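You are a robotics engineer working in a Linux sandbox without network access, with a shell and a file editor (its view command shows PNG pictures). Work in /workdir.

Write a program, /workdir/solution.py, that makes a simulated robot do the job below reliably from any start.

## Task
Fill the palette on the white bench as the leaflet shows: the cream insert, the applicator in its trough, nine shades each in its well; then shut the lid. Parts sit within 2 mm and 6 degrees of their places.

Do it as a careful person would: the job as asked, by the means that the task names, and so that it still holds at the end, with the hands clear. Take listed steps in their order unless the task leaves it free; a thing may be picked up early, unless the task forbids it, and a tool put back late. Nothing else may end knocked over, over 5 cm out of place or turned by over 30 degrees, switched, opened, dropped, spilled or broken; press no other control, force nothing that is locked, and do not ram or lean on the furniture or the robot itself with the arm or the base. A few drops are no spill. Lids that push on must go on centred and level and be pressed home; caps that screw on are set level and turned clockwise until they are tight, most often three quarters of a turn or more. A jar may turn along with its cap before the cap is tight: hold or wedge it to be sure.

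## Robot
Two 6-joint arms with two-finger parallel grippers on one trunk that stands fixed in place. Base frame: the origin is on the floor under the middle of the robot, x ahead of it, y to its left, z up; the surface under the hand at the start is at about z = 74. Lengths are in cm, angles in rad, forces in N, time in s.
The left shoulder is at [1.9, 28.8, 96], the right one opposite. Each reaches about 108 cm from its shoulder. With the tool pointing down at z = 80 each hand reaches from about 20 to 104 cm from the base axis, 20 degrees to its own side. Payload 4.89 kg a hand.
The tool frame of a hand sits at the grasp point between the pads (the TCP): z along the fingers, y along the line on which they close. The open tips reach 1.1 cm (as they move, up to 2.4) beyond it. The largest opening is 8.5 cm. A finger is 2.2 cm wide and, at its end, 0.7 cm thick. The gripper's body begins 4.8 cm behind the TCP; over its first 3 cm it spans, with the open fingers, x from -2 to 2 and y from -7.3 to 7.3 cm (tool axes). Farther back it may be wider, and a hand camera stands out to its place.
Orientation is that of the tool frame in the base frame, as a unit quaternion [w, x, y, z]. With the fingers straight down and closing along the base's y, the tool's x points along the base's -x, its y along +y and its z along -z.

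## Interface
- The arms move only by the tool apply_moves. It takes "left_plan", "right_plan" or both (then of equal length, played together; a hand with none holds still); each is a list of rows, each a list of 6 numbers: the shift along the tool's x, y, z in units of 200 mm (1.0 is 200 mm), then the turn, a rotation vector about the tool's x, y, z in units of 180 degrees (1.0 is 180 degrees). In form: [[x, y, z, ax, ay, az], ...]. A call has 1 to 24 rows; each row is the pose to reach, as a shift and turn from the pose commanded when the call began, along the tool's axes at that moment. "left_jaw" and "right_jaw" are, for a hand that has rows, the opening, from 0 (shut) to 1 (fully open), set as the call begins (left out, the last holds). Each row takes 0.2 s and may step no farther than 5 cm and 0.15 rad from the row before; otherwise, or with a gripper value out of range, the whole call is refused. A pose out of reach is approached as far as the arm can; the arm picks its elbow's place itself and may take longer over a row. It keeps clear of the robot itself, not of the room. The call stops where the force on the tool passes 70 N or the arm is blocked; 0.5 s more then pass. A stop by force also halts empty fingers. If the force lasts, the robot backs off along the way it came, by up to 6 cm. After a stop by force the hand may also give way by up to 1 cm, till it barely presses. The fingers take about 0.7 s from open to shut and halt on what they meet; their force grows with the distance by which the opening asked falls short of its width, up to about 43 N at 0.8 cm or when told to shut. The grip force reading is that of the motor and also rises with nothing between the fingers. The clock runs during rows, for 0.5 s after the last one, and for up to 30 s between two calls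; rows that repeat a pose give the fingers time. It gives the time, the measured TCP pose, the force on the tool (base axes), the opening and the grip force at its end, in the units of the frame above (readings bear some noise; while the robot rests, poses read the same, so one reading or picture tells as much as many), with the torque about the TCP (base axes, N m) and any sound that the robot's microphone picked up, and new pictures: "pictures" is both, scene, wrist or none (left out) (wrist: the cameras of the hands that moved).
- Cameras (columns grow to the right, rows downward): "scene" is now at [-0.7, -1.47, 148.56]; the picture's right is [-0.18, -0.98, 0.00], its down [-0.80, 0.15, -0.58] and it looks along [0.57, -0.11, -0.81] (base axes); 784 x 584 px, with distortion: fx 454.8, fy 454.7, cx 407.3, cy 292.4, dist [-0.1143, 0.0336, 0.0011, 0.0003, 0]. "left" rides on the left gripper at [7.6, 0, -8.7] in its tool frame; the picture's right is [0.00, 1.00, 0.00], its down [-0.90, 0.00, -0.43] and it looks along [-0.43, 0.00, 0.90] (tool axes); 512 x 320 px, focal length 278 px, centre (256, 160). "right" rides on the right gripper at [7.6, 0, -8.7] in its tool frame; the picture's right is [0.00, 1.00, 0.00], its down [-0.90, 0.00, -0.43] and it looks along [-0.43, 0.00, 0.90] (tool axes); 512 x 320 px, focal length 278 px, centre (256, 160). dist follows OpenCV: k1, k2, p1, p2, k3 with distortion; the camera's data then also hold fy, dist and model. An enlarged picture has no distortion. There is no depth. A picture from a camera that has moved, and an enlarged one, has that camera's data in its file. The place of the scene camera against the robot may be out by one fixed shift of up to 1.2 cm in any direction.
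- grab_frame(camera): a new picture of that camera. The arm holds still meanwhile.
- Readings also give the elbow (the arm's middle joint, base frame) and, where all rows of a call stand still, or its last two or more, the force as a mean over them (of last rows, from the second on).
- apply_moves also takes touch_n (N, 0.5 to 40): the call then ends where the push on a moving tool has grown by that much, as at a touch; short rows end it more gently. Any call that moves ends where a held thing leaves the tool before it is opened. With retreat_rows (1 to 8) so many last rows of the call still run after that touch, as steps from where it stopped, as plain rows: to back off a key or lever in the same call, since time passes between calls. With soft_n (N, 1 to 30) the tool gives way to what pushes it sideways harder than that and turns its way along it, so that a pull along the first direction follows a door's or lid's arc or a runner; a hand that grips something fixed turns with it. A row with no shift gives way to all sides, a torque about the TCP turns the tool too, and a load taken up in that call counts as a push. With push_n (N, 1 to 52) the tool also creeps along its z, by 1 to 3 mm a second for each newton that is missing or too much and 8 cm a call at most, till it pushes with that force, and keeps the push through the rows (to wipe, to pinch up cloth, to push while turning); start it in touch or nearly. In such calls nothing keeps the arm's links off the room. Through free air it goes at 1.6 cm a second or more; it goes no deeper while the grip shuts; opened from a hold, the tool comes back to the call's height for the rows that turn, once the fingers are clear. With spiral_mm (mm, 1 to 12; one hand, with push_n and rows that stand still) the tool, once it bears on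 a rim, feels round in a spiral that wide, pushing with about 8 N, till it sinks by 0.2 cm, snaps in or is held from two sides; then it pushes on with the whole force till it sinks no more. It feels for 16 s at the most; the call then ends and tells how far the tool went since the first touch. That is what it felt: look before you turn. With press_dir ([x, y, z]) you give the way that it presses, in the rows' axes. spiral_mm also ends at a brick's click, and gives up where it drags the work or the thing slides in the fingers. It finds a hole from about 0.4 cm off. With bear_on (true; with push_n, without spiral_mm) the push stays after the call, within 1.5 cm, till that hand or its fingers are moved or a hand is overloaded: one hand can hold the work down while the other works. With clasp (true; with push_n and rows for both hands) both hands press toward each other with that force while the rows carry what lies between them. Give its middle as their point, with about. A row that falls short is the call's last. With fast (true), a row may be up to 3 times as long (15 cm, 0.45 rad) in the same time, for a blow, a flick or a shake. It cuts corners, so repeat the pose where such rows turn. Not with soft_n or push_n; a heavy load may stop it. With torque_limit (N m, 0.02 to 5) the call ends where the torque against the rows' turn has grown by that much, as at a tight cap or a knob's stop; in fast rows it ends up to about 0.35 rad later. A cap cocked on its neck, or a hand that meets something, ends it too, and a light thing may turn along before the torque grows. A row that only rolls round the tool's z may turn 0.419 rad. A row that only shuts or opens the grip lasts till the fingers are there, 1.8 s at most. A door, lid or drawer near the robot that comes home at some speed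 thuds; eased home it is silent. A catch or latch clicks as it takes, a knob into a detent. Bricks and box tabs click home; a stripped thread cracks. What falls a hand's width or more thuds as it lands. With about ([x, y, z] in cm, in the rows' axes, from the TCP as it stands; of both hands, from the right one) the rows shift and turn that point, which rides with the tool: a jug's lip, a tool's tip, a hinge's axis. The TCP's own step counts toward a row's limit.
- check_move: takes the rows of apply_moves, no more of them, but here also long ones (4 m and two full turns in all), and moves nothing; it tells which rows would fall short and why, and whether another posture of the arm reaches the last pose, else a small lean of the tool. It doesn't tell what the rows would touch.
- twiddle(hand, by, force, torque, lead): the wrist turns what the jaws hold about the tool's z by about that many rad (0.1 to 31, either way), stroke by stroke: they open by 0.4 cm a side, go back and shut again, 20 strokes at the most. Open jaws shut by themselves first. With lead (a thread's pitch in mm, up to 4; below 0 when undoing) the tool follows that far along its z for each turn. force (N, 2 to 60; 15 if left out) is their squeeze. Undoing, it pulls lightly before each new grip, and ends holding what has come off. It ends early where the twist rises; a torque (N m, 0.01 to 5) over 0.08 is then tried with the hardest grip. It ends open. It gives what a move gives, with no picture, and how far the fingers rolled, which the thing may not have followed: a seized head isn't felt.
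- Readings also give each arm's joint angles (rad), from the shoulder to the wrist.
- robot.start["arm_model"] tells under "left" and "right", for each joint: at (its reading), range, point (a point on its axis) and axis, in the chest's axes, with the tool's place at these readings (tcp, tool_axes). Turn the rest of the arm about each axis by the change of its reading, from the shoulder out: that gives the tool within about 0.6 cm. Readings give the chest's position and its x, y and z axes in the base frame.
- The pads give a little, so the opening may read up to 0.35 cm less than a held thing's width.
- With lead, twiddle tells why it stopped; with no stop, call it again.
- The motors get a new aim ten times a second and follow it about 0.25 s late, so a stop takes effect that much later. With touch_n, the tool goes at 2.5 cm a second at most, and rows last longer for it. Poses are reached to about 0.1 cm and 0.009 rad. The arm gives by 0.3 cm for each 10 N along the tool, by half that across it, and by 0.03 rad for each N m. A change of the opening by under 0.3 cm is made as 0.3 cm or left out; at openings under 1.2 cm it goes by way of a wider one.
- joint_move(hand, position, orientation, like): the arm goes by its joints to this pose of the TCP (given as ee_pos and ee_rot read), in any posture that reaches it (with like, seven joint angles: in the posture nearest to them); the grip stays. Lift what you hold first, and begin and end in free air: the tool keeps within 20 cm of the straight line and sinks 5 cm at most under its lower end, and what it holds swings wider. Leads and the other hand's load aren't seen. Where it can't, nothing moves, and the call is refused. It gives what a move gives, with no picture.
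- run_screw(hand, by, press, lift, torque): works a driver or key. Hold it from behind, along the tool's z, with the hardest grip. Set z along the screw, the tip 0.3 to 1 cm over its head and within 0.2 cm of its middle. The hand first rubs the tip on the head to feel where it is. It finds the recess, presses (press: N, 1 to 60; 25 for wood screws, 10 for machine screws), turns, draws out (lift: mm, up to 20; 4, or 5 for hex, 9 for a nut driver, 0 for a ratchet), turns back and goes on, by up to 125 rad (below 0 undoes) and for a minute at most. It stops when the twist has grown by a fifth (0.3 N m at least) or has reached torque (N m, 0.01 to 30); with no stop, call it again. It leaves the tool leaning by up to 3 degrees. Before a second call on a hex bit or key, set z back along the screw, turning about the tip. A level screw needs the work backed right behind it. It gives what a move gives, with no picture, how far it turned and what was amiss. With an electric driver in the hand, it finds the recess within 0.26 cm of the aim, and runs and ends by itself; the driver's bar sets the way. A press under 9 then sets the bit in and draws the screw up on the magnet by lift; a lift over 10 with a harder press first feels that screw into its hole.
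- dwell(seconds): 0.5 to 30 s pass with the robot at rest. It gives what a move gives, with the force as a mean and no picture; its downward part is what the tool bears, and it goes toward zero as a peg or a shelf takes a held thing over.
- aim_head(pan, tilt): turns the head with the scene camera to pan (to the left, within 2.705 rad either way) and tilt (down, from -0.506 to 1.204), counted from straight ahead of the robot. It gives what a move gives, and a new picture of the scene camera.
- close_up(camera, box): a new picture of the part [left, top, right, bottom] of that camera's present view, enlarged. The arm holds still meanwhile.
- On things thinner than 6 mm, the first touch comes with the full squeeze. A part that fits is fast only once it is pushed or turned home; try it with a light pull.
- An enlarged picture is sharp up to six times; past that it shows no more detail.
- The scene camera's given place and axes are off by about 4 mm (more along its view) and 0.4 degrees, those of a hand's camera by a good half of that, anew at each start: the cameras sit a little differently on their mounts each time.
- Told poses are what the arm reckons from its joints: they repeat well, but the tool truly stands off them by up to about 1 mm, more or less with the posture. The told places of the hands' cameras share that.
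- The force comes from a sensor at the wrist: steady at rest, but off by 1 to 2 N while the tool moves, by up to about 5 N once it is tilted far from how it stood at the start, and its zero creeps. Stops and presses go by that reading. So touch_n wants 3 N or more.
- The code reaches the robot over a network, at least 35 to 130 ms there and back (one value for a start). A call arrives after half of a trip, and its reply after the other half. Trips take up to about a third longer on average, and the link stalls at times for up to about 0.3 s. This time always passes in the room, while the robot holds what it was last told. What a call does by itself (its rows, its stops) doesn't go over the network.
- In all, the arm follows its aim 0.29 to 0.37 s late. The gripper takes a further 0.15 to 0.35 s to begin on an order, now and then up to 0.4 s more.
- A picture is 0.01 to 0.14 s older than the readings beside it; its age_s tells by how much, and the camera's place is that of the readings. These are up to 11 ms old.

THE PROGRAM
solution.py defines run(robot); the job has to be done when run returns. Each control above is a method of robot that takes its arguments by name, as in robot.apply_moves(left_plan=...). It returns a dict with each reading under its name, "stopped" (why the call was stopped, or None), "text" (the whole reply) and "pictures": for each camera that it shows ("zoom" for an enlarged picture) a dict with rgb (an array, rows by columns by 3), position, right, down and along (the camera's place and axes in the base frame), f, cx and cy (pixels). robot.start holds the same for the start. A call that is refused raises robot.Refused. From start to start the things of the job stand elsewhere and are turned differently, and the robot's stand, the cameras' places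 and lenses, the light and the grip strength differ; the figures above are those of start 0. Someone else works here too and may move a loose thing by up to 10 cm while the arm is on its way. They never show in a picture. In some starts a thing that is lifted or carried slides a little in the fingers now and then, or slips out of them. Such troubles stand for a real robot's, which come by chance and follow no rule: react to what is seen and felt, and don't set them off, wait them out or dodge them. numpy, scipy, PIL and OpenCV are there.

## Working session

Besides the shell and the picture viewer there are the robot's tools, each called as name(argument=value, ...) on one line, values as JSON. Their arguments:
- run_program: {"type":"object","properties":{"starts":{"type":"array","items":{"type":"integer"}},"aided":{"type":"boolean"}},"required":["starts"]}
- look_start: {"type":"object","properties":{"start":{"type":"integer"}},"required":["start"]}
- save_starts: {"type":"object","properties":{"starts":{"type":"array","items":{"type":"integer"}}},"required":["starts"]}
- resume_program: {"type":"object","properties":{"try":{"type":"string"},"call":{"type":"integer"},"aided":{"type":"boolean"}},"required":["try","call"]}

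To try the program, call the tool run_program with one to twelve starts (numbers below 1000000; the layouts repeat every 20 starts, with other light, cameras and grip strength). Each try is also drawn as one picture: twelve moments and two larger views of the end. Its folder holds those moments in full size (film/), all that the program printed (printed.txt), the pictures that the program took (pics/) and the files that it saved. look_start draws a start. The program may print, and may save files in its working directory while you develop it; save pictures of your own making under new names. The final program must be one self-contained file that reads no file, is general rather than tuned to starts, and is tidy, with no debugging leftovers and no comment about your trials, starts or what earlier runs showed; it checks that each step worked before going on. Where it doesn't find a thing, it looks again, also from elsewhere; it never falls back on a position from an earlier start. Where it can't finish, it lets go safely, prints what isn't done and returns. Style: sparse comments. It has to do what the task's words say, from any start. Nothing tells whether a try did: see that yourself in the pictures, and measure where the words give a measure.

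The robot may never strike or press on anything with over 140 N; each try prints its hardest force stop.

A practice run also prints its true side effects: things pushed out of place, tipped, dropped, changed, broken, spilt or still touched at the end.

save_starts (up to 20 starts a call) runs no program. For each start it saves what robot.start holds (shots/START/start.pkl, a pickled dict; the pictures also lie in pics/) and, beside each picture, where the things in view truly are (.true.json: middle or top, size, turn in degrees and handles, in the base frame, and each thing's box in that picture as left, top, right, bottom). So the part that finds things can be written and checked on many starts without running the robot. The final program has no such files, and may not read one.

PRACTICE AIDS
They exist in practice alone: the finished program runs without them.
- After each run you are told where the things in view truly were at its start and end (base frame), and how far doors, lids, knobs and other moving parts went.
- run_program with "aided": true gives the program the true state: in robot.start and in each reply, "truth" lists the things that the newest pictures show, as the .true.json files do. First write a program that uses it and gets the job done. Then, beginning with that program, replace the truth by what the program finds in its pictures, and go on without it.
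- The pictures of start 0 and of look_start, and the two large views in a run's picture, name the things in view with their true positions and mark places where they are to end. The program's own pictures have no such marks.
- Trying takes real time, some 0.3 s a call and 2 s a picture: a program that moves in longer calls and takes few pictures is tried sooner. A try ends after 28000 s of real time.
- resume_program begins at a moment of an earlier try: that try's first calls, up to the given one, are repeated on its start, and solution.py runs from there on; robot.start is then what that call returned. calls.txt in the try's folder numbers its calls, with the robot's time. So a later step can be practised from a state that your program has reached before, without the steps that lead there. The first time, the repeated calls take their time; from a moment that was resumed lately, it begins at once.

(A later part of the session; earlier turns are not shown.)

```bash
cd /workdir && cat -n src/c_job.py | sed -n 1,340p
```

```text
     1	
     2	
     3	# ---------------------------------------------------------------- the job
     4	
     5	CARRY_HEIGHT, DROP_HEIGHT = 1.4, 0.1
     6	SAFE_HEIGHT = 13.5
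     7	OVER_LEAFLET = BENCH + 33
     8	FREE = (0.3, 0.3, 0.6, 0.2, 0.2, 0.1)
     9	LEVEL = (0.15, 0.15, 0.01, 0.001, 0.001, 0.01)
    10	LOOKALIKES = {"peach": "cocoa", "cocoa": "peach"}
    11	
    12	
    13	class Stuck(Exception):
    14	    """The job can't go on."""
    15	
    16	
    17	def yaws_like(yaw, period):
    18	    """The wrist's turns that match a yaw, those with the camera toward the robot first."""
    19	    period = period or np.pi / 12
    20	    return sorted((y for y in wrap(yaw, period) + period * np.arange(-12, 13) if abs(y) < 2.2), key=abs)
    21	
    22	
    23	def lid_edge(angle, length=LID_LENGTH):
    24	    return np.array([0.0, HINGE_Y - length * np.cos(angle), length * np.sin(angle)])
    25	
    26	
    27	OPEN_LID = np.array([lid_edge(LID_OPEN, length) + [x, 0, 0] for length in np.linspace(0.5, LID_LENGTH, 15)
    28	                     for x in np.linspace(-PALETTE_HALF[0], PALETTE_HALF[0], 13)])
    29	
    30	
    31	def lid_gap(palette, poses, boxes):
    32	    lid = palette(OPEN_LID)
    33	    return min(inside_boxes(pose.local(lid), boxes).min() for pose in poses)
    34	
    35	
    36	def over_rim(points):
    37	    """Which points, in the palette's frame, lie over it but not over its pocket."""
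    38	    in_pocket = np.abs(points[:, :2] - [0, POCKET_Y]).max(1) < POCKET_HALF
    39	    return (np.abs(points[:, :2]) < PALETTE_HALF).all(1) & ~in_pocket
    40	
    41	
    42	def best_of(fits):
    43	    return max(fits, key=lambda found: found[1])
    44	
    45	
    46	class Job:
    47	    def __init__(self, robot):
    48	        self.robot = robot
    49	        self.hands = [Hand(robot, name, robot.start) for name in ("left", "right")]
    50	        self.seen, self.false_leads = {}, []
    51	        self.drawn = np.zeros(3)
    52	        self.left_to_do = [INSERT, APPLICATOR, *PANS]
    53	
    54	    @property
    55	    def palette(self):
    56	        return self.seen["palette"]
    57	
    58	    @property
    59	    def safe(self):
    60	        """The height of the grasp point at which the fingers pass over the open lid."""
    61	        return BENCH + PALETTE_HEIGHT + SAFE_HEIGHT
    62	
    63	    def place_of(self, hand, part):
    64	        """Where a part's frame is to end."""
    65	        if part is PALETTE:
    66	            offset = np.zeros(3)
    67	        elif part is APPLICATOR:
    68	            offset = [0, TROUGH_Y, -0.5]
    69	        else:
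    70	            offset = WELLS.get(part.name, 0) + np.array([0, POCKET_Y, -POCKET_DEPTH - part.heights[0]])
    71	        return self.palette.at_height(hand.rim) @ Pose.level(offset, 0)
    72	
    73	    # ------------------------------------------------------------ getting about
    74	
    75	    def rise(self, hand):
    76	        if hand.tips < BENCH + PALETTE_HEIGHT + 0.8:
    77	            hand.lift_off()
    78	        if hand.aim.p[2] < self.safe - 0.5:
    79	            hand.go_to_height(self.safe)
    80	
    81	    def park(self, hand):
    82	        for _ in range(3):
    83	            if hand.parked:
    84	                return
    85	            self.rise(hand)
    86	            drawn_back = Pose.level([min(hand.aim.p[0], 55), *hand.aim.p[1:]], hand.aim.yaw)
    87	            hand.parked = hand.go(drawn_back, Pose.level([55, 45 * hand.side, BENCH + 40], 0))
    88	        if not hand.parked:
    89	            raise Stuck(f"the {hand.name} arm can't get out of the way")
    90	
    91	    def nearer_hand(self, point):
    92	        divide = self.palette.p[1] + 2 if "palette" in self.seen else 0.0
    93	        hand, other = self.hands if point[1] > divide else self.hands[::-1]
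    94	        self.park(other)
    95	        return hand
    96	
    97	    def hand_for(self, point):
    98	        hand = self.nearer_hand(point)
    99	        if hand.rim is None:
   100	            self.prepare(hand)
   101	        return hand
   102	
   103	    def fly(self, hand, goal, **options):
   104	        """Over the lid to a pose, and gently down. Tells whether nothing was in the way."""
   105	        self.rise(hand)
   106	        level = max(self.safe, goal.p[2], hand.aim.p[2] if hand.aim.p[0] > 66 else 0)
   107	        arrived = hand.go(hand.aim.at_height(max(level, hand.aim.p[2])), goal.at_height(level),
   108	                          goal.at_height(max(self.safe, goal.p[2])), rest=1, **options)
   109	        return arrived and (goal.p[2] >= self.safe or hand.go(goal, step=1, rest=1, touch_n=5))
   110	
   111	    def look_down(self, hand, point, yaw, half=None, height=0.0, past=3.0, aside=0.0, **options):
   112	        self.fly(hand, Pose.level([*point[:2], self.safe + height], yaw).advanced([past, aside, 0]), **options)
   113	        return hand.look(point, half) if half else hand.look()
   114	
   115	    def look_from_high(self, hand, point, half, aside=0.0):
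   116	        return self.look_down(hand, point, 0.0, half, OVER_LEAFLET - self.safe, -3, aside)
   117	
   118	    def route(self, hand, goal, boxes):
   119	        """The shortest low way to the goal that keeps clear of the lid, else the way over it."""
   120	        start = hand.aim
   121	        margin = min(1.2, lid_gap(self.palette, (start, goal), boxes) - 0.15)
   122	
   123	        def clear(a, b):
   124	            return lid_gap(self.palette, between(a, b, 1.5), boxes) > margin
   125	
   126	        def length(way):
   127	            return sum(apart(a.p, b.p) + abs(a.yaw - b.yaw) for a, b in itertools.pairwise([start, *way, goal]))
   128	
   129	        if clear(start, goal):
   130	            return [goal]
   131	        farthest = max(start.p[0], goal.p[0], self.palette.p[0] + 5) + 6
   132	        stops = [Pose.level([x, y, max(start.p[2], goal.p[2])], yaw) for yaw in (start.yaw, goal.yaw)
   133	                 for x, y, _ in self.palette(grid((-16, -13, -10.5, 0, 10.5, 13, 16), np.arange(-2, 31, 3.5)))
   134	                 if np.hypot(x, y) > 33 and x < farthest]
   135	        ways = itertools.product([a for a in stops if clear(start, a)], [b for b in stops if clear(b, goal)])
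   136	        over = start.at_height(self.safe + 1), goal.at_height(self.safe + 1)
   137	        return [*next((way for way in sorted(ways, key=length)[:400] if clear(*way)), over), goal]
   138	
   139	    def carry(self, hand, part, held, goal):
   140	        boxes = np.r_[hand_boxes(hand.width), part.boxes(held)]
   141	        for stop in self.route(hand, goal, boxes):
   142	            if not hand.go(stop, step=3, rest=1) or not hand.holds(part):
   143	                return False
   144	        return True
   145	
   146	    # ------------------------------------------------------------ finding things
   147	
   148	    def avoided(self, part):
   149	        others = [self.seen[name].p for name in self.seen if name == LOOKALIKES.get(part.name)]
   150	        return others + [place for name, place in self.false_leads if name == part.name]
   151	
   152	    def lies_there(self, part, pose):
   153	        """Whether views from several sides agree on a find, which they don't on a print on the leaflet."""
   154	        hand, centre = self.nearer_hand(pose.p), np.array([*pose.p[:2], BENCH + 1.0])
   155	        places = []
   156	        for aside in (-8, 8, 0):
   157	            match = part.spot(self.look_from_high(hand, centre, max(part.half) + 3, aside), centre, 2.5)
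   158	            if match and any(apart(match[1].p, place) < 1.0 for place in places):
   159	                return True
   160	            places += [match[1].p] if match else []
   161	        return False
   162	
   163	    def best_match(self, part, searches):
   164	        last = self.seen.get(part.name)
   165	        for _ in range(3):
   166	            matches = [match for view, centre, radius in searches
   167	                       if (match := part.spot(view, centre, radius, self.avoided(part)))]
   168	            if not matches:
   169	                break
   170	            score, pose = max(matches, key=lambda match: match[0] - (apart(match[1].p, last.p) / 150 if last else 0))
   171	            if score > 0.8 or self.lies_there(part, pose):
   172	                self.seen[part.name] = pose
   173	                return True
   174	            self.false_leads.append((part.name, pose.p))
   175	        return False
   176	
   177	    def survey(self, parts, pan=0.0):
   178	        """Looks over the bench with the head camera."""
   179	        for hand in self.hands:
   180	            self.park(hand)
   181	        frame = View(picture_of(self.robot.aim_head(pan=pan, tilt=0.92)))
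   182	        searches = []
   183	        for y in (36, 0, -36):
   184	            centre = np.array([57, y, BENCH + 1.4])
   185	            reply = self.robot.close_up(camera="scene", box=zoom_box(frame, frame.camera, centre, 26))
   186	            searches.append((View(picture_of(reply), frame.white), centre, 27))
   187	        return all([self.best_match(part, searches) for part in parts])
   188	
   189	    def sweep(self, part):
   190	        """Looks over the bench with the hands' cameras."""
   191	        searches = []
   192	        for hand, other in (self.hands, self.hands[::-1]):
   193	            self.park(other)
   194	            for x, y in itertools.product((40, 58, 74), (6, 34)):
   195	                centre = np.array([x, y * hand.side, BENCH + 1.0])
   196	                searches.append((self.look_from_high(hand, centre, 16), centre, 16))
   197	        return self.best_match(part, searches)
   198	
   199	    def search(self, part, hand=None):
   200	        """Looks for a part from several sides of where it was, then all over the bench."""
   201	        self.false_leads = []
   202	        if part.name in self.seen and hand:
   203	            centre = np.array([*self.seen[part.name].p[:2], BENCH + 1.0])
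   204	            for yaw, past in ((0, -3), (1.5, -3), (-1.5, -3), (0, -10)):
   205	                view = self.look_down(hand, centre, yaw, 14, height=9, past=past)
   206	                if self.best_match(part, [(view, centre, 13)]):
   207	                    return
   208	        if not (self.survey([part]) or self.sweep(part) or self.survey([part], 0.4) or self.survey([part], -0.4)):
   209	            raise Stuck(f"the {part.name} is nowhere to be seen")
   210	
   211	    def measure_palette(self, hand, load=NO_BOXES):
   212	        for past in (-2, -2, 1, -5, -2):
   213	            guess = self.palette.at_height(hand.rim or BENCH + PALETTE_HEIGHT)
   214	            view = self.look_down(hand, guess.p, yaws_like(guess.yaw, QUARTER)[0], past=past).hidden_by(load)
   215	            match = PALETTE.spot(view, guess.p, 12)
   216	            if match and apart(match[1].p, guess.p) > 3:
   217	                self.seen["palette"] = match[1]
   218	            elif match:
   219	                depth = 0.03 if hand.rim else 0.4
   220	                pose, share = fit([view], PALETTE.outline, match[1], (0.3, 0.3, depth, 0.002, 0.002, 0.05), 0.5)
   221	                if share > 0.6:
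   222	                    self.seen["palette"] = Pose.level([*pose.p[:2], guess.p[2]], pose.yaw)
   223	                    return view
   224	            else:
   225	                self.search(PALETTE)
   226	                self.park(self.hands[hand is self.hands[0]])
   227	        raise Stuck("the palette can't be measured")
   228	
   229	    def touch_front(self, hand, height):
   230	        """Sets the fingertips on the palette's front wall, or on the lid over it. Gives their height."""
   231	        yaw = yaws_like(self.palette.yaw + QUARTER, np.pi)[0]
   232	        above = tips_at(self.palette([0, TROUGH_Y, height + 0.9]), yaw, 2.6)
   233	        return hand.tips if self.fly(hand, above, width=2.6) and hand.feel_down_to(above.p[2] - 1.8) else None
   234	
   235	    def prepare(self, hand):
   236	        """Feels the rim's height and learns, from views of the palette, how the camera sits on the hand."""
   237	        for _ in range(3):
   238	            hand.white = self.measure_palette(hand).white
   239	            rim = self.touch_front(hand, 0.0)
   240	            if rim is None:
   241	                continue
   242	            centre, yaw = self.palette.at_height(rim).p, yaws_like(self.palette.yaw, QUARTER)[0]
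   243	            hand.lift_off()
   244	            hand.go(hand.aim.moved(3.5 * UP), Pose.level(centre + 7 * UP, yaw), rest=1)
   245	            views = [hand.look()] + [self.look_down(hand, centre, turn, 10, past=-1) for turn in (1.4, 0, -1.4)]
   246	            matches = [PALETTE.spot(view, centre, 2) for view in views]
   247	            if all(matches):
   248	                mount, pose, share = calibrate([(view, match[1]) for view, match in zip(views, matches)],
   249	                                               PALETTE.outline, self.palette.at_height(rim))
   250	                if share > 0.75:
   251	                    hand.mount, hand.rim, self.seen["palette"] = mount, rim, pose
   252	                    return
   253	        raise Stuck(f"the {hand.name} camera can't be checked against the palette")
   254	
   255	    # ------------------------------------------------------------ picking up
   256	
   257	    def grips(self, hand, part, pose, palette, missed=()):
   258	        """The hand's poses for taking a part that keep clear of the lid, the best first."""
   259	        yaws, shifts = yaws_like(pose.yaw, part.period), [0.0]
   260	        if part is INSERT:
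   261	            # Fingers closing on the ribs that lie on the tray's rails would take the tray along.
   262	            rails = self.rails_bearing(pose)
   263	            yaws, shifts = [yaw for yaw in yaws if abs(wrap(yaw - rails, np.pi)) > QUARTER / 2], [0.0, -PITCH, PITCH]
   264	        swing = pose.swing * min(1.0, 0.6 / pose.tilt) if part.leans_much(pose) else 0 * UP
   265	        uphill = np.cross(UP, pose.swing) / pose.tilt if part in PANS and pose.tilt > 0.09 else 0 * UP
   266	        rated = []
   267	        for yaw, shift in itertools.product(yaws, shifts):
   268	            along = spin(UP * yaw)[:, 0] @ uphill
   269	            tips = Pose.leaning(pose.p, yaw, swing).advanced([shift + 0.5 * along, -hand.middle, -part.depth])
   270	            goal = tips.advanced(UP * tip_reach(part.width))
   271	            gap = lid_gap(palette, [goal.moved(UP * rise) for rise in (0, 2.5, 5.5)], hand_boxes(part.opening))
   272	            fingers = palette.local(tips(tip_corners(part.opening)))
   273	            blocked = over_rim(fingers).any() and fingers[:, 2].min() < -0.1
   274	            tried = sum(apart(goal.p, old.p) < 1.5 and abs(wrap(yaw - old.yaw, np.pi)) < 0.5 for old in missed)
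   275	            cost = 0.3 * abs(yaw) + 0.5 * abs(shift) + 4 * (uphill @ uphill - along ** 2)
   276	            if gap > 0.4:
   277	                rated.append((cost + (gap < 1.2) + 3 * blocked + 2.5 * tried, goal))
   278	        return [goal for _, goal in sorted(rated, key=lambda pair: pair[0])]
   279	
   280	    def rails_bearing(self, insert):
   281	        """The rails under the insert point to the nearest pan."""
   282	        ways = [self.seen[pan.name].p - insert.p for pan in PANS if pan.name in self.seen]
   283	        x, y, _ = min(ways, key=np.linalg.norm, default=insert.R[:, 0])
   284	        return np.arctan2(y, x)
   285	
   286	    def slide_palette(self, hand, shift):
   287	        """Draws the palette over the bench with the fingertips on its front wall."""
   288	        self.measure_palette(hand)
   289	        start = self.palette.p
   290	        if self.touch_front(hand, 0.0) is not None:
   291	            hand.go(hand.aim.moved(-0.2 * UP))
   292	            hand.go(hand.aim.moved(shift), step=0.4, rest=1)
   293	            self.seen["palette"] = self.palette.moved(shift)
   294	        self.measure_palette(hand)
   295	        self.drawn += (self.palette.p - start) * [1, 1, 0]
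   296	
   297	    def make_room(self, hand, part, pose, attempt):
   298	        away = spin(UP * (0, 0.7, -0.7)[attempt % 3]) @ -self.palette.R[:, 1]
   299	        needed = (d for d in np.arange(0.5, 8, 0.5) if self.grips(hand, part, pose, self.palette.moved(away * d)))
   300	        self.slide_palette(hand, away * (next(needed, 4.0) + 0.3))
   301	
   302	    def measure(self, part, views, guesses, spread=FREE, reach=0.3, slack=0.03):
   303	        """A loose part's pose, which may be tilted, and how well it fits."""
   304	        fits = [fit(facing, part.outline, guess, spread, reach, slack) for guess in guesses
   305	                if (facing := [view for view in views if view.faces(guess)])]
   306	        fits = [(part.upright(pose), share) for pose, share in fits
   307	                if part not in PANS or any(part.likeness(view, pose) for view in views)]
   308	        return best_of(fits + [(None, 0.0)])
   309	
   310	    def locate(self, hand, part, yaw, closely):
   311	        """Measures a part from over the lid, if need be from several sides. Gives the views that show it."""
   312	        centre, size = self.seen[part.name].p, max(part.half)
   313	        if not closely:
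   314	            view = self.look_down(hand, centre, yaw, size + 2.8, past=4 - size * 0.6)
   315	            match = part.spot(view, centre, 2.8, self.avoided(part))
   316	            if match and match[0] > 0.6:
   317	                pose, share = fit([view], part.outline, match[1], (0.3, 0.3, 1.0, 0.01, 0.01, 0.1))
   318	                if share > 0.6:
   319	                    self.seen[part.name] = part.upright(pose)
   320	                    return [view]
   321	        centre = np.array([*centre[:2], hand.rim])
   322	        views = [self.look_down(hand, centre, turn, size + 4.5, past=-2) for turn in hand.sides]
   323	        guesses = [Pose(view.at_height(match[1].p, hand.rim + height), match[1].R)
   324	                   for view, leaning in itertools.product(views, (False, True))
   325	                   if (match := part.spot(view, centre, 4.5, self.avoided(part), leaning))
   326	                   for height in (-0.7, -0.1, 0.5)]
   327	        pose, share = self.measure(part, views, guesses)
   328	        if share < 0.55:
   329	            return []
   330	        self.seen[part.name] = pose
   331	        return views
   332	
   333	    def on_perch(self, hand, part, view, pose):
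   334	        """The finer pose of a part that rests in its tray as it should, else the pose as it is."""
   335	        perch = hand.rim + part.perch
   336	        if abs(pose.p[2] - perch) > 0.3 or part.leans_much(pose) or apart(pose.p, self.palette.p) < 9:
   337	            return pose
   338	        level, share = fit([view], part.outline, Pose.level(view.at_height(pose.p, perch), pose.yaw), LEVEL, 0.15)
   339	        return level if share > 0.6 else pose
   340	
```

```bash
cd /workdir && cat -n src/c_job.py | sed -n 340,670p
```

```text
   340	
   341	    def pick(self, part, fumbled):
   342	        """Finds a part and grips it. Gives the hand and the part's pose in it."""
   343	        shifts, missed = 0, []
   344	        for attempt in range(12):
   345	            if part.name not in self.seen:
   346	                self.search(part)
   347	            hand = self.hand_for(self.seen[part.name].p)
   348	            options = self.grips(hand, part, self.seen[part.name], self.palette)
   349	            if options or fumbled:
   350	                views = self.locate(hand, part, options[0].yaw if options else 0.0, fumbled or attempt > 2)
   351	                if not views:
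   352	                    self.search(part, hand)
   353	                    continue
   354	                options = self.grips(hand, part, self.seen[part.name], self.palette, missed)
   355	            pose = self.seen[part.name]
   356	            if fumbled and part in PANS and apart(pose.p, self.place_of(hand, part).p) < 0.15:
   357	                return hand, None
   358	            if not options:
   359	                self.make_room(hand, part, pose, shifts)
   360	                shifts += 1
   361	                continue
   362	            top = max(part.corners(pose)[:, 2].max(), hand.rim + 0.5)
   363	            above = tips_at(np.array([*pose.p[:2], top + 1.5]), options[0].yaw, part.opening)
   364	            if not self.fly(hand, above, width=part.opening):
   365	                self.measure_palette(hand)
   366	                continue
   367	            near = hand.look(pose.p, max(part.half) + 1)
   368	            if near.faces(pose):
   369	                pose, share = self.measure(part, [*views, near], [pose])
   370	                if share < 0.65 or fit([near], part.outline, pose, LEVEL, 0.15)[1] < 0.5:
   371	                    continue
   372	                self.seen[part.name] = pose = self.on_perch(hand, part, near, pose)
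   373	            options = self.grips(hand, part, pose, self.palette, missed)
   374	            options = [goal for goal in options if abs(goal.yaw - above.yaw) < 0.3]
   375	            if options:
   376	                missed.append(options[0])
   377	                if held := self.grip(hand, part, pose, options[0], 0.27 if len(missed) < 4 else 0.12):
   378	                    return hand, held
   379	        raise Stuck(f"the {part.name} can't be picked up")
   380	
   381	    def grip(self, hand, part, pose, goal, least):
   382	        """Takes a part if the fingertips get at least that far down its sides. Gives its pose in the hand."""
   383	        above = goal.advanced(UP * (part.depth + 0.5 + np.sin(min(pose.tilt, 0.6))))
   384	        hand.go(above.at_height(max(above.p[2], hand.aim.p[2])), above)
   385	        touched = hand.feel_to(goal)
   386	        raised = 0.0 if part.leans_much(pose) else pose.tilt
   387	        if hand.pose.local(pose.p)[2] + raised + tip_reach(part.width) > least:
   388	            if touched:
   389	                hand.go(hand.aim.advanced(UP * (tip_reach(part.width) - tip_reach(part.opening))))
   390	            hand.set_jaw(part.squeeze)
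   391	            if hand.holds(part):
   392	                held = hand.pose.inverse() @ pose
   393	                return Pose.leaning([held.p[0], hand.middle, held.p[2]], 0, held.swing)
   394	            hand.set_jaw(part.opening)
   395	        return None
   396	
   397	    # ------------------------------------------------------------ putting in
   398	
   399	    def in_hand(self, hand, view, part, held):
   400	        """Measures the held part anew, for it may have slid in the fingers."""
   401	        expected = hand.pose @ held
   402	        pose, share = fit([view], part.held_outline, expected, (0.06, 0.06, 0.01, 0.003, 0.01, 0.02), 0.2)
   403	        if share < 0.5 or abs(expected.change_to(pose)[0]) > 0.25:
   404	            starts = [expected.moved(-slide * UP).nudged(np.r_[0, 0, 0, 0, lean, 0])
   405	                      for slide in (0.2, 0.5, -0.2) for lean in (0, -0.3, 0.3)]
   406	            pose, share = best_of([fit([view], part.held_outline, start, (0.02, 0.05, 0.3, 0.003, 0.15, 0.02), 0.25)
   407	                                   for start in starts])
   408	            if share < 0.7:
   409	                return held
   410	        held = hand.pose.inverse() @ pose
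   411	        hand.middles.append(held.p[1])
   412	        return Pose([held.p[0], hand.middle, held.p[2]], held.R)
   413	
   414	    def find_place(self, hand, view, part):
   415	        """Measures a part's place on the edges around it. None if they aren't where they were."""
   416	        base = INSERT if part in PANS else PALETTE
   417	        expected = self.place_of(hand, base)
   418	        pose, share = fit([view], base.outline, expected, LEVEL)
   419	        if share < 0.92:
   420	            starts = [expected.advanced(shift) for shift in grid(*[(0, -0.35, 0.35)] * 2)]
   421	            pose, share = best_of([fit([view], base.outline, start, LEVEL) for start in starts])
   422	        if share < (0.85 if base is INSERT else 0.65):
   423	            return None
   424	        return pose @ expected.inverse() @ self.place_of(hand, part)
   425	
   426	    def follow(self, hand, part, place):
   427	        """Takes note of where the palette stands, from where a part's place was found."""
   428	        self.seen["palette"] = mean_pose([place @ self.place_of(hand, part).inverse() @ self.place_of(hand, PALETTE)])
   429	
   430	    def sight(self, hand, part, held):
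   431	        """Measures the held part and its place from close by. Gives the part's pose and whether the place shows."""
   432	        view = hand.look(hand.pose([-0.6, 0, -2.4]), max(3.0, part.half[0] * 1.1))
   433	        held = self.in_hand(hand, view, part, held)
   434	        if part not in PANS:
   435	            view = hand.look()
   436	        place = self.find_place(hand, view.hidden_by(part.boxes(held)), part)
   437	        if place:
   438	            self.follow(hand, part, place)
   439	        return held, place is not None
   440	
   441	    def stand_over(self, hand, part, held, yaw, height):
   442	        """The hand's pose that has the part level over its place and nothing lower than `height` over the rim."""
   443	        place = self.place_of(hand, part)
   444	        yaw += wrap(place.yaw - held.yaw - yaw, part.period) if part.period else 0.0
   445	        axes = spin(UP * yaw) @ spin(-held.swing * part.leans_much(held))
   446	        middle = axes @ held(UP * sum(part.heights) / 2)
   447	        return Pose([*(place.p - middle)[:2], hand.rim + height - hand.lowest(axes, part, held)], axes)
   448	
   449	    def line_up(self, hand, part, held, yaw):
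   450	        """Lowers a part to just over its place and trims its stand on what the camera shows."""
   451	        goal = self.stand_over(hand, part, held, yaw, DROP_HEIGHT)
   452	        hand.go(goal.at_height(hand.aim.p[2]))
   453	        hand.go(goal.moved(0.6 * UP), step=1)
   454	        if hand.feel_down_to(goal.p[2], 0.15):
   455	            return False, held
   456	        for _ in range(3):
   457	            hand.settle(goal)
   458	            if not hand.holds(part):
   459	                break
   460	            held, _ = self.sight(hand, part, held)
   461	            goal = self.stand_over(hand, part, held, yaw, DROP_HEIGHT)
   462	            error = hand.pose.change_to(goal)
   463	            if np.hypot(*error[:2]) < 0.04 and abs(error[5]) * part.half[0] < 0.04 and error[2] < 0.1:
   464	                break
   465	        return hand.holds(part), held
   466	
   467	    def put_in(self, hand, part, held):
   468	        """Carries a part to its place and lets it go there, unless it is lost on the way."""
   469	        for _ in range(6):
   470	            hand.go_to_height(hand.rim + CARRY_HEIGHT - hand.lowest(hand.aim.R, part, held), step=0.6)
   471	            if not hand.holds(part):
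   472	                return
   473	            yaw = yaws_like(self.palette.yaw, part.period or QUARTER)[0]
   474	            lookout = self.stand_over(hand, part, held, yaw, CARRY_HEIGHT)
   475	            if not self.carry(hand, part, held, lookout):
   476	                continue
   477	            if part is INSERT:
   478	                # Right over the pocket, the insert would hide its edges.
   479	                hand.go(lookout.moved(self.palette.R @ [0.9, -0.9, -0.6]), step=1, rest=1)
   480	            held, found = self.sight(hand, part, held)
   481	            if not found or PALETTE.rim_share(hand.look().hidden_by(part.boxes(held)), self.palette) < 0.6:
   482	                self.measure_palette(hand, part.boxes(held))
   483	                self.fly(hand, self.stand_over(hand, part, held, yaw, CARRY_HEIGHT))
   484	                continue
   485	            ready, held = self.line_up(hand, part, held, yaw)
   486	            if ready:
   487	                if part is INSERT:
   488	                    hand.feel_down_to(hand.aim.p[2] - 0.1 - POCKET_DEPTH)
   489	                hand.set_jaw(part.loose)
   490	                return
   491	        raise Stuck(f"the {part.name} can't be brought to its place")
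   492	
   493	    def inspect(self, hand, part, half):
   494	        """Views of a part's place from three sides, each set right on the edges around that place."""
   495	        for _ in range(2):
   496	            views = [self.look_down(hand, self.place_of(hand, part).p, yaw, half, past=-3) for yaw in hand.sides]
   497	            found = {view: place for view in views if (place := self.find_place(hand, view, part))}
   498	            if len(found) > 1:
   499	                self.follow(hand, part, mean_pose(list(found.values())))
   500	                for view, place in found.items():
   501	                    view.camera = self.place_of(hand, part) @ place.inverse() @ view.camera
   502	                return list(found)
   503	            self.measure_palette(hand)
   504	        return []
   505	
   506	    def check(self, hand, part, views):
   507	        """A part's pose in the views, or None if it isn't near its place."""
   508	        place = self.place_of(hand, part)
   509	        pose, share = self.measure(part, views, [place], (0.2, 0.2, 0.3, 0.1, 0.1, 0.05), 0.2, 0.005)
   510	        if share < 0.75:
   511	            guesses = [match[1] for view in views if (match := part.spot(view, place.p + 0.2 * UP, 1.5))]
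   512	            pose, share = best_of([(pose, share), self.measure(part, views, guesses, FREE, 0.3, 0.005)])
   513	        if share < 0.5:
   514	            return None
   515	        if part is APPLICATOR and pose.p[2] < place.p[2] + 0.45:
   516	            pose, _ = fit(views, part.outline, Pose.level([*pose.p[:2], place.p[2]], pose.yaw), LEVEL, 0.2, 0.005)
   517	        return pose
   518	
   519	    def is_seated(self, hand, part, pose):
   520	        place = self.place_of(hand, part)
   521	        highest = pose.p[2] + part.half[0] * pose.tilt
   522	        return apart(pose.p, place.p) < 0.14 and highest < place.p[2] + 0.19
   523	
   524	    def shove_home(self, hand, part, pose, place):
   525	        """Narrows the fingers over a well, which shoves a pan that rests on its ribs until it drops in."""
   526	        off = place.local(pose.p)[:2] - PAN_HALF * (place.R.T @ pose.R[:, 2])[:2]
   527	        yaw = yaws_like(place.yaw + QUARTER * (abs(off[0]) > abs(off[1])), np.pi)[0]
   528	        well = Pose.level(place.p, yaw)
   529	        x, y, _ = well.local(pose.p)
   530	        skew = abs(wrap(pose.yaw - place.yaw, QUARTER)) if part.period else 0.0
   531	        opening = 2 * (PAN_HALF * (np.cos(skew) + np.sin(skew)) + abs(y) + 0.3)
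   532	        well = well.advanced([x, -hand.middle, 0])
   533	        height = 0.07 if over_rim(self.palette.local(well(tip_corners(opening)))).any() else -0.03
   534	        goal = well.at_height(hand.rim + height + tip_reach(part.width))
   535	        if self.fly(hand, goal.moved(UP), width=opening):
   536	            hand.settle(goal.moved(0.5 * UP))
   537	            if not hand.feel_down_to(goal.p[2] + 0.08):
   538	                hand.settle(goal, 0.025)
   539	                hand.set_jaw(part.loose)
   540	                hand.set_jaw(opening)
   541	
   542	    def roll_home(self, hand, pose, place):
   543	        """Rolls the applicator in its trough with one fingertip; the other hangs outside the palette."""
   544	        yaw, opening = yaws_like(place.yaw, np.pi)[0], 3.4
   545	        x, y, _ = place.local(pose.p)
   546	        finger = np.clip(y, -0.3, 0.3)
   547	        above = tips_at(place([x, finger - opening / 2 - 0.35, 1.2]), yaw, opening)
   548	        if self.fly(hand, above, width=opening) and hand.feel_down_to(above.p[2] - 1.1, 0.06):
   549	            hand.go(hand.aim.moved(place.R @ [-x, np.clip(-2 * y, -0.35 - finger, 0.35 - finger), 0]), step=0.1, rest=1)
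   550	
   551	    def seat(self, hand, part):
   552	        """Checks a part that was let go and nudges it home if need be."""
   553	        for nudges in range(6):
   554	            views = self.inspect(hand, part, max(part.half) + 2)
   555	            pose = self.check(hand, part, views) if views else None
   556	            if pose is None:
   557	                return False
   558	            self.seen[part.name], place = pose, self.place_of(hand, part)
   559	            if self.is_seated(hand, part, pose):
   560	                return True
   561	            if part in PANS and apart(pose.p, place.p) < 1.2 and nudges < 5:
   562	                self.shove_home(hand, part, pose, place)
   563	            elif part is APPLICATOR and pose.p[2] < hand.rim - 0.2 and nudges < 5:
   564	                self.roll_home(hand, pose, place)
   565	            else:
   566	                return False
   567	
   568	    def fill(self, part, fumbled):
   569	        for tries in range(7):
   570	            hand, held = self.pick(part, fumbled or tries > 0)
   571	            if held:
   572	                self.put_in(hand, part, held)
   573	                self.seen[part.name] = Pose.level((hand.pose @ held).at_height(hand.rim).p, hand.pose.yaw)
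   574	                if hand.width < part.width + 0.2:
   575	                    hand.set_jaw(part.opening)
   576	            if apart(self.seen[part.name].p, self.place_of(hand, part).p) < 3 and self.seat(hand, part):
   577	                self.left_to_do.remove(part)
   578	                return
   579	        raise Stuck(f"the {part.name} won't sit in its place")
   580	
   581	    def go_over(self):
   582	        """Looks whether every part still sits in its place, and puts back on the list any that doesn't."""
   583	        hand = self.hand_for(self.palette.p)
   584	        views = self.inspect(hand, INSERT, 8)
   585	        for part in (INSERT, APPLICATOR, *PANS):
   586	            pose = self.check(hand, part, views) if views else None
   587	            if not (pose and self.is_seated(hand, part, pose)) and not self.seat(hand, part):
   588	                self.left_to_do.append(part)
   589	
   590	    # ------------------------------------------------------------ the lid
   591	
   592	    def swing_lid(self, hand):
   593	        """Forks the fingers over the lid's edge, lifts it past upright and lets it down."""
   594	        opening, yaw = 5.0, yaws_like(self.palette.yaw, np.pi)[0]
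   595	
   596	        def fork(degrees, side):
   597	            angle = np.radians(degrees)
   598	            depth = 1.6 if degrees > 45 else min(1.6, opening * np.tan(angle) - 0.3)
   599	            return tips_at(self.palette(lid_edge(angle) - [0, side * (opening / 2 - 0.2), depth]), yaw, opening)
   600	
   601	        if not self.fly(hand, fork(140, 0.6), width=opening):
   602	            return
   603	        hand.go(*[fork(degrees, 1) for degrees in range(140, 79, -10)], step=1)
   604	        hand.go(*[fork(degrees, -1) for degrees in (60, 50, 40, 30, 20, 15, 10, 6)], step=0.7)
   605	        hand.go(hand.aim.moved(-1.5 * self.palette.R[:, 1]), step=0.3)
   606	
   607	    def press_lid(self, hand):
   608	        """Presses the lid's front until it is home. Tells whether it is."""
   609	        if self.touch_front(hand, 2.0) is None and not hand.feel_down_to(hand.aim.p[2] - 2.0):
   610	            return False
   611	        if hand.tips < hand.rim + LID_SHUT_HEIGHT / 2:
   612	            return False
   613	        for _ in range(14):
   614	            if hand.lift > 42 or (hand.lift > 10 and hand.clicked and hand.tips < hand.rim + LID_SHUT_HEIGHT + 0.1):
   615	                break
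   616	            hand.go(hand.aim.moved(-0.25 * UP), step=0.1, rest=1)
   617	        hand.go(hand.aim.moved(1.5 * UP), step=0.2)
   618	        return hand.feel_down_to(hand.aim.p[2] - 2.0) and abs(hand.tips - hand.rim - LID_SHUT_HEIGHT) < 0.15
   619	
   620	    def shut_lid(self):
   621	        for _ in range(3):
   622	            hand = self.hand_for(self.palette(lid_edge(LID_OPEN)))
   623	            self.measure_palette(hand)
   624	            hand.clicked = False
   625	            self.swing_lid(hand)
   626	            if self.press_lid(hand):
   627	                return
   628	        raise Stuck("the lid won't shut")
   629	
   630	    # ------------------------------------------------------------ the whole
   631	
   632	    def do(self):
   633	        self.survey([PALETTE, *self.left_to_do])
   634	        if "palette" not in self.seen:
   635	            self.search(PALETTE)
   636	        for again in (False, True):
   637	            for part in list(self.left_to_do):
   638	                self.fill(part, again)
   639	            if np.linalg.norm(self.drawn) > 4:
   640	                self.slide_palette(self.hand_for(self.palette.p), -0.6 * self.drawn)
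   641	            self.go_over()
   642	            if not self.left_to_do:
   643	                self.shut_lid()
   644	                return
   645	        raise Stuck("not all parts stay in their places")
   646	
   647	    def let_go(self):
   648	        for hand in self.hands:
   649	            if hand.grip > 5 and hand.width > 0.4:
   650	                hand.feel_down_to(BENCH + tip_reach(hand.width), 0.2)
   651	                hand.set_jaw(hand.width + 1)
   652	            self.park(hand)
   653	
   654	
   655	def run(robot):
   656	    job = Job(robot)
   657	    try:
   658	        job.do()
   659	    except (Stuck, robot.Refused) as reason:
   660	        undone = [part.name for part in job.left_to_do] + ["lid"]
   661	        print(f"Stopped: {reason}. Not done: {', '.join(undone)}.")
   662	    job.let_go()
```

```bash
cd /workdir && cat src/d_debug.py; cat ed.py sm.py; ls exp runs | head -100; cat exp/base.py
```

```text
# ======== development only
import pickle, functools, time, traceback
np.set_printoptions(suppress=True, linewidth=200, precision=3)
LOG = []; TRUE = {}; OUT = open('trace.txt', 'w'); STATE = dict(calls=0, depth=0)
def _f(v):
    if isinstance(v, Pose): return '<%.2f %.2f %.2f y%.1f t%.3f>' % (*v.p, np.degrees(v.yaw), v.tilt)
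    if isinstance(v, (Part, Hand)): return v.name
    if isinstance(v, View): return 'V%s' % getattr(v, 'n', '')
    if isinstance(v, (tuple, list)): return '(' + ' '.join(map(_f, v)) + ')'
    if isinstance(v, (float, np.floating)): return '%.2f' % v
    if isinstance(v, np.ndarray): return str(v.round(3)) if v.size < 8 else 'arr'
    if isinstance(v, (Job, Outline)): return ''
    return str(v)
def note(*a):
    print('[%d]' % STATE['calls'] + ' ' * STATE['depth'], *map(_f, a), file=OUT, flush=True)
def _wrap(owner, name, before=False):
    raw = owner.__dict__[name] if isinstance(owner, type) else owner[name]
    static = isinstance(raw, staticmethod); fn = raw.__func__ if static else raw
    def w(*a, **k):
        if before: note('>', name, *a)
        STATE['depth'] += 1
        try: r = fn(*a, **k)
        finally: STATE['depth'] -= 1
        note('<', name, *(() if before else a), '->', r); return r
    if isinstance(owner, type): setattr(owner, name, staticmethod(w) if static else w)
    else: owner[name] = w
for n in 'fill search sweep survey prepare make_room shove_home locate roll_home swing_lid go_over lies_there'.split(): _wrap(Job, n, True)
for n in 'measure measure_palette touch_front on_perch grip in_hand find_place check is_seated press_lid route put_in'.split(): _wrap(Job, n)
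_wrap(globals(), 'fit'); _wrap(globals(), 'calibrate'); _wrap(Hand, 'feel_to'); _wrap(Hand, 'creep_to'); _wrap(Part, 'spot')
_init = View.__init__
def _vinit(self, picture, white=None, mount=np.zeros(6), tool=None, boxes=None):
    _init(self, picture, white, mount, tool, boxes); self.n = len(LOG)
    LOG.append(dict(pic=dict(picture, rgb=cv2.imencode('.png', picture['rgb'])[1]), white=white, mount=mount, tool=tool and (tool.p, tool.R), boxes=boxes))
View.__init__ = _vinit
def true_of(part):
    key = {'insert': 'well insert'}.get(part.name, part.name)
    for n, o in TRUE.items():
        if key in n: return o
_ih = Job.in_hand
def _in(self, hand, view, part, held):
    r = _ih(self, hand, view, part, held); o = true_of(part)
    if o: note('TRUE held', part.name, hand.pose.local(np.array(o['centre']) - UP * sum(part.heights) / 2), 'tilt', o['tilt'], 'est', r)
    return r
Job.in_hand = _in
_settle = Hand.settle
def _s(self, goal, *a):
    c = STATE['calls']; _settle(self, goal, *a); note('settle', STATE['calls'] - c, self.pose.change_to(goal))
Hand.settle = _s
_jaw = Hand.set_jaw
def _j(self, w):
    _jaw(self, w); note('jaw', w, '->', self.width, self.grip, 'lift', self.lift, self.pose)
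Hand.set_jaw = _j
class Spy:
    def __init__(s, r): s.r = r; s.start = r.start; s.Refused = r.Refused
    def __getattr__(s, n):
        def call(**k):
            r = getattr(s.r, n)(**k); STATE['calls'] += 1
            for o in r.get('truth', []): TRUE[o['name']] = o
            h = [l for l in r.get('text', '').splitlines() if 'heard' in l or 'short' in l]
            if h or (r.get('stopped') and 'touch_n' not in k): note('!!', (r.get('stopped') or '')[:110], *[x[:150] for x in h])
            return r
        return call
def _errors():
    pal = TRUE['papaya palette']; ins = true_of(INSERT); out = []
    yaw = np.radians(ins['yaw'] + wrap(pal['yaw'] - ins['yaw'], 90) / 2 + 90 * round((pal['yaw'] - ins['yaw']) / 90))
    F = Pose.level(pal['centre'], yaw)
    for part in [INSERT, APPLICATOR] + PANS:
        o = true_of(part); want = [0, TROUGH_Y, 0.1] if part is APPLICATOR else WELLS.get(part.name, 0) + np.array([0, POCKET_Y, 0.3])
        e = F.local(np.array(o['centre'])) - want
        out.append('%s %.2f%s' % (part.name[:4], np.hypot(*e[:2]), '' if abs(e[2]) < 0.05 else ' z%+.1f' % e[2]))
    return ' '.join(out) + ' pal %s %s' % (pal['centre'][:2], pal['yaw'])
def _end(robot):
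    r = robot.grab_frame(camera='scene')
    if 'truth' in r:
        for o in r['truth']: TRUE[o['name']] = o
        note('END', _errors())
_sl = Job.shut_lid
def _shut(self):
    if TRUE: note('BEFORE LID', _errors())
    _sl(self)
Job.shut_lid = _shut
_run = run
def run(robot):
    try: _run(Spy(robot))
    except Exception: print(traceback.format_exc()[-900:])
    try: _end(robot)
    except Exception as e: note('END failed', e)
    pickle.dump(LOG, open('views.pkl', 'wb'))
def sub(p, pairs):
    p='/workdir/src/'+p
    s=open(p).read()
    for a,b in pairs:
        assert s.count(a)==1, (s.count(a), a)
        s=s.replace(a,b)
    open(p,'w').write(s)
"""summary of tries: sm.py 014"""
import sys,glob,re,os
for d in sorted(glob.glob('runs/'+sys.argv[1]+'*'),key=lambda s:int(s.split('start')[-1])):
    if not os.path.exists(d+'/trace.txt'): continue
    out=[];cur=''
    for l in open(d+'/trace.txt'):
        c=l[1:l.index(']')] if l.startswith('[') else '?'
        if m:=re.search(r'> fill\s+(\w+)',l): out.append(' '+m[1][:4]+':')
        elif ' END ' in l or 'BEFORE LID' in l and 0: out.append('\n      '+l.split(']',1)[1].strip())
        elif '> shove' in l: out.append('P')
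        elif '> roll' in l: out.append('R')
        elif '> make_room' in l: out.append('D')
        elif '> search' in l: out.append('S')
        elif '> sweep' in l: out.append('W')
        elif '> lies_there' in l: out.append('l')
        elif '> go_over' in l: out.append(' OVER:')
        elif '> swing' in l: out.append(' LID:')
        elif '< grip' in l: out.append('g' if 'None' not in l else 'G!')
        elif '< is_seated' in l: out.append('+' if 'True' in l else '-')
        elif '< check' in l and 'None' in l: out.append('?')
        elif '< press_lid' in l: out.append('+' if 'True' in l else '-')
        elif '< find_place' in l and 'None' in l: out.append('f')
        elif '< touch_front' in l and 'None' in l and ' 0.00 ' in l: out.append('t')
        elif 'left the tool' in l: out.append('[LOST@%s]'%c)
        elif '!!' in l: out.append('{%s@%s}'%(l.split('!!')[1].strip()[:38],c))
        elif m:=re.search(r'in_hand.*<(\S+) \S+ (\S+) y\S+ t(\S+)> -> <(\S+) \S+ (\S+) y\S+ t(\S+)>',l):
            if abs(float(m[2])-float(m[5]))>0.08: out.append('(z%+.2f@%s)'%(float(m[5])-float(m[2]),c))
    print(d[5:],''.join(out))
exp:
base.py
e1.py
e2.py
e3.py
e4.py
e5.py

runs:
002_start0
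003_start0
004_start0
005_start0
006_start0
007_start1
008_start1
008_start4
009_start0
010_start10
010_start15
010_start2
010_start5
010_start6
010_start7
011_start15
011_start2
011_start5
011_start7
012_start0
013_start0
013_start1
013_start3
014_start0
014_start2
014_start3
014_start9
015_start0
015_start9
016_start11
016_start12
016_start13
016_start14
016_start8
017_start14
018_start14
019_start14
020_start14
021_start11
021_start12
021_start14
021_start16
021_start17
022_start14
023_start14
024_start14
025_start14
026_start0
026_start18
026_start19
026_start4
026_start5
027_start0
027_start18
027_start19
028_start14

# ======== experiment scaffolding
def mk(robot, setup, palette):
    robot = Spy(robot); job = Job(robot)
    for hand in job.hands:
        if hand.name in setup:
            hand.mount, hand.rim, hand.middles = np.array(setup[hand.name][0]), setup[hand.name][1], [setup[hand.name][2]]
        hand.parked = hand.pose.p[2] > 112
    job.seen['palette'] = Pose.level([*palette[:2], 75.16], np.radians(palette[2]))
    return robot, job
def tell(robot, hand, *names):
    r = robot.grab_frame(camera=hand.name)
    return ' | '.join('%s %s t%s y%s' % (n, o['centre'], o.get('tilt'), o.get('yaw')) for n in names for k, o in TRUE.items() if n in k and 'lid' not in k)
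S14 = dict(left=([0.062, -0.304, -0.004, -0.001, -0.003, 0.002], 75.16, 0.0), right=([-0.057, 0.112, -0.2, -0.007, 0.003, 0.001], 75.19, 0.12))
BY = {p.name: p for p in PANS + [INSERT, APPLICATOR, PALETTE]}
def P(x, y, z, yaw): return Pose.level([x, y, z], np.radians(yaw))
_rd = Hand.read
def _read(self, reply):
    _rd(self, reply); self.force = reply[self.name + '_contact_force']
Hand.read = _read
def run(robot):
    try: experiment(robot)
    except Exception: print(traceback.format_exc()[-900:])
    pickle.dump(LOG, open('views.pkl', 'wb'))
```

```bash
cd /workdir && for f in exp/e4.py exp/e5.py; do echo "== $f"; cat $f; done; cat tr.sh; cat layouts.txt | head -30; python3 sm.py 021
```

```text
== exp/e4.py
VARIANTS = [(0.7, 2.2, [2.68]), (0.7, 2.2, [5.0])]
def experiment(robot):
    robot = Spy(robot); job = Job(robot)
    job.survey([PALETTE, *job.left_to_do])
    out = []
    first = int(robot.start['left_ee_pos'][0] * 100) % len(VARIANTS)
    for k, part in enumerate(PANS):
        v = (k + first) % len(VARIANTS)
        part.depth, part.squeeze, jaws = VARIANTS[v]
        hand, held = job.pick(part, False)
        hand.go_to_height(hand.rim + CARRY_HEIGHT - hand.lowest(hand.aim.R, part, held), step=0.6)
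        yaw = yaws_like(job.palette.yaw, QUARTER)[0]
        job.carry(hand, part, held, job.stand_over(hand, part, held, yaw, CARRY_HEIGHT))
        goal = job.stand_over(hand, part, held, yaw, 0.12)
        hand.go(goal, step=0.5, rest=2); hand.settle(goal)
        if not hand.holds(part): continue
        tell(robot, hand); t0 = np.array(true_of(part)['centre']); p0 = np.array(TRUE['papaya palette']['centre'])
        for w in jaws: hand.set_jaw(w)
        tell(robot, hand); R = hand.pose.R
        d = (np.array(true_of(part)['centre']) - t0) @ R; dp = (np.array(TRUE['papaya palette']['centre']) - p0) @ R
        out.append('V%d %s %s %.2f %.2f pal %.1f %.1f' % (v, hand.name[0], part.shape[0], d[0], d[1], dp[0], dp[1]))
        open("res.txt", "w").write('\n'.join(out) + '\n')
== exp/e5.py
def experiment(robot):
    robot, job = mk(robot, S14, (38.51, -11.56, -160.5))
    hand = job.hands[0]; part = BY['ivory']
    sj = hand.set_jaw
    def jaw(w):
        print('before', hand.pose.p, 'tips %.2f' % hand.tips, tell(robot, hand, 'ivory', 'papaya')); hand.look(hand.pose([0,0,-2.4]), 2.2)
        sj(w)
        print('jaw', hand.width, hand.grip, 'tips %.2f' % hand.tips, hand.force, tell(robot, hand, 'ivory', 'papaya'))
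    hand.set_jaw = jaw
    for k in range(3):
        views = job.inspect(hand, part, 3.3); pose = job.check(hand, part, views); place = job.place_of(hand, part)
        print('check', _f(pose), _f(place), tell(robot, hand, 'applicator'))
        if job.is_seated(hand, part, pose): break
        job.shove_home(hand, part, pose, place)
#!/bin/bash
# tr.sh run from to [all]
if [ -z "$4" ]; then F='< fit|< spot'; else F='^$'; fi
grep -Ev "$F" runs/$1/trace.txt | awk -F'[][]' -v a=${2:-0} -v b=${3:-9999} '$2>=a && $2<=b' | sed 's/   */ /g; s/ t0.000//g' | cut -c1-${W:-170}
--- 0 [59.71, 11.23, 103.45] [57.43, -48.03, 104.7] [-0.183, 0.949] [-0.01, 0.01, 96.01]
   papaya palette [48.0, -8.3, 74.6] [12.4, 14.5, 1.2] -127.0 [74.0, 75.2]
   nine well insert [59.9, -35.1, 75.4] [10.9, 10.9, 0.3] -90.0 [75.3, 75.6]
   square ivory matte pan [42.1, 27.3, 75.5] [2.6, 2.6, 0.4] -85.0 [75.3, 75.6]
   round peach metallic pan [50.5, -35.1, 75.5] [2.6, 2.6, 0.4] -90.0 [75.3, 75.6]
   square lemon shimmer pan [44.5, -28.3, 75.5] [2.6, 2.6, 0.4] -90.0 [75.3, 75.6]
   square pink metallic pan [49.2, 14.3, 75.5] [2.6, 2.6, 0.4] -85.0 [75.3, 75.6]
   round coral red matte pan [42.7, 20.6, 75.5] [2.6, 2.6, 0.4] -85.0 [75.3, 75.6]
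   square marigold satin pan [44.4, -41.9, 75.5] [2.6, 2.6, 0.4] -90.0 [75.3, 75.6]
   square lilac matte pan [48.1, 27.8, 75.5] [2.6, 2.6, 0.4] -85.0 [75.3, 75.6]
   round berry glitter pan [50.5, -28.3, 75.5] [2.6, 2.6, 0.4] -90.0 [75.3, 75.6]
   round cocoa satin pan [43.2, 13.8, 75.5] [2.6, 2.6, 0.4] -85.0 [75.3, 75.6]
   sponge applicator [58.3, 21.8, 75.6] [0.7, 0.7, 10.1] -175.0 [75.2, 76.1]
   square lagoon matte pan [50.4, -41.9, 75.5] [2.6, 2.6, 0.4] -90.0 [75.3, 75.6]
   square fern shimmer pan [48.6, 21.0, 75.5] [2.6, 2.6, 0.4] -85.0 [75.3, 75.6]
   left eyeshadow tray [52.2, 21.3, 74.8] [28.0, 28.0, 1.7] -85.0 [74.0, 75.7]
   right eyeshadow tray [54.1, -35.1, 74.6] [28.0, 28.0, 1.3] -90.0 [74.0, 75.3]
--- 1 [55.86, 4.6, 102.35] [51.51, -44.75, 102.49] [-0.129, 0.979] [0.01, -0.0, 95.99]
   papaya palette [42.5, -9.0, 74.6] [12.4, 14.5, 1.2] -174.0 [74.0, 75.2]
   nine well insert [56.2, -34.3, 75.4] [10.9, 10.9, 0.3] -86.0 [75.3, 75.6]
   square ivory matte pan [44.3, 30.7, 75.5] [2.6, 2.6, 0.4] -95.0 [75.3, 75.6]
   round peach metallic pan [46.8, -35.0, 75.5] [2.6, 2.6, 0.4] -86.0 [75.3, 75.6]
   square lemon shimmer pan [40.4, -28.6, 75.5] [2.6, 2.6, 0.4] -86.0 [75.3, 75.6]
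   square pink metallic pan [49.2, 16.7, 75.5] [2.6, 2.6, 0.4] -95.0 [75.3, 75.6]
   round coral red matte pan [43.8, 24.0, 75.5] [2.6, 2.6, 0.4] -95.0 [75.3, 75.6]
   square marigold satin pan [41.3, -42.1, 75.5] [2.6, 2.6, 0.4] -86.0 [75.3, 75.6]
   square lilac matte pan [50.3, 30.3, 75.5] [2.6, 2.6, 0.4] -95.0 [75.3, 75.6]
   round berry glitter pan [46.4, -28.2, 75.5] [2.6, 2.6, 0.4] -86.0 [75.3, 75.6]
   round cocoa satin pan [43.2, 17.2, 75.5] [2.6, 2.6, 0.4] -95.0 [75.3, 75.6]
   sponge applicator [59.4, 22.7, 75.6] [0.7, 0.7, 10.1] 175.0 [75.2, 76.1]
021_start11 l inse:g[LOST@40]-g+ appl:g+ ivor:g
      END inse 0.07 appl 0.25 ivor 2.42 z+0.5 peac 24.56 z+0.6 lemo 21.06 z+0.6 pink 32.03 z+0.6 cora 38.12 z+0.6 mari 36.94 z+0.6 lila 42.09 z+0.6 berr 24.83 z+0.6 coco 27.84 z+0.6 pal [67.9, -14.9] 146.0
021_start12 l inse:g+ appl:g(z+0.18@103)+ ivor:g+ peac:g+ lemo:g+ pink:g+ cora:g+ mari:g+ lila:g+ berr:g+ coco:g+ OVER:++++-+-++++++SlSlSlSlSl
      END inse 0.05 appl 0.06 ivor 0.04 peac 0.14 lemo 0.08 pink 0.09 cora 0.05 mari 0.07 lila 0.04 berr 0.05 coco 0.01 pal [46.1, -6.2] 85.0
021_start14 l{left hand out of reach, approached as @9}{left hand out of reach, approached as @13} inse:g+ appl:g+ ivor:g-P-P-P-P-P+ peac:g+ lemo:Dg(z-0.11@316)+ pink:g+ cora:g+ mari:g+ lila:g-P-P-P-P-P-g
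      END inse 0.06 appl 3.08 z+0.7 ivor 0.03 peac 0.08 lemo 0.09 pink 0.05 cora 0.10 mari 0.06 lila 0.17 z+0.7 berr 26.96 z+0.6 coco 19.13 z+0.6 pal [37.4, -8.3] -160.0
021_start16 l inse:g+ appl:g+ ivor:g+ peac:g+ lemo:g+ pink:g+ cora:g+ mari:g+ lila:g+ berr:g+ coco:g+ OVER:++++-+++-+-+++ LID:{heard: click@464}+
      END inse 0.15 appl 0.11 ivor 0.06 peac 0.16 lemo 0.09 pink 0.14 cora 0.06 mari 0.14 lila 0.07 berr 0.13 coco 0.12 pal [58.5, 2.4] -178.0
021_start17 ll inse:g+ appl:g+ ivor:g+ peac:g+ lemo:DSlSlg+ pink:g+ cora:g+ mari:g-P+ lila:g+ berr:Dg+ coco:gff+ OVER:+-?++-+++-++++ appl:g+ OVER:++++-+-++-+-+++ LID:{heard: click@636}+
      END inse 0.11 appl 0.06 ivor 0.15 peac 0.18 lemo 0.15 pink 0.02 cora 0.05 mari 0.12 lila 0.15 berr 0.10 coco 0.09 pal [63.6, 1.7] -175.0
```

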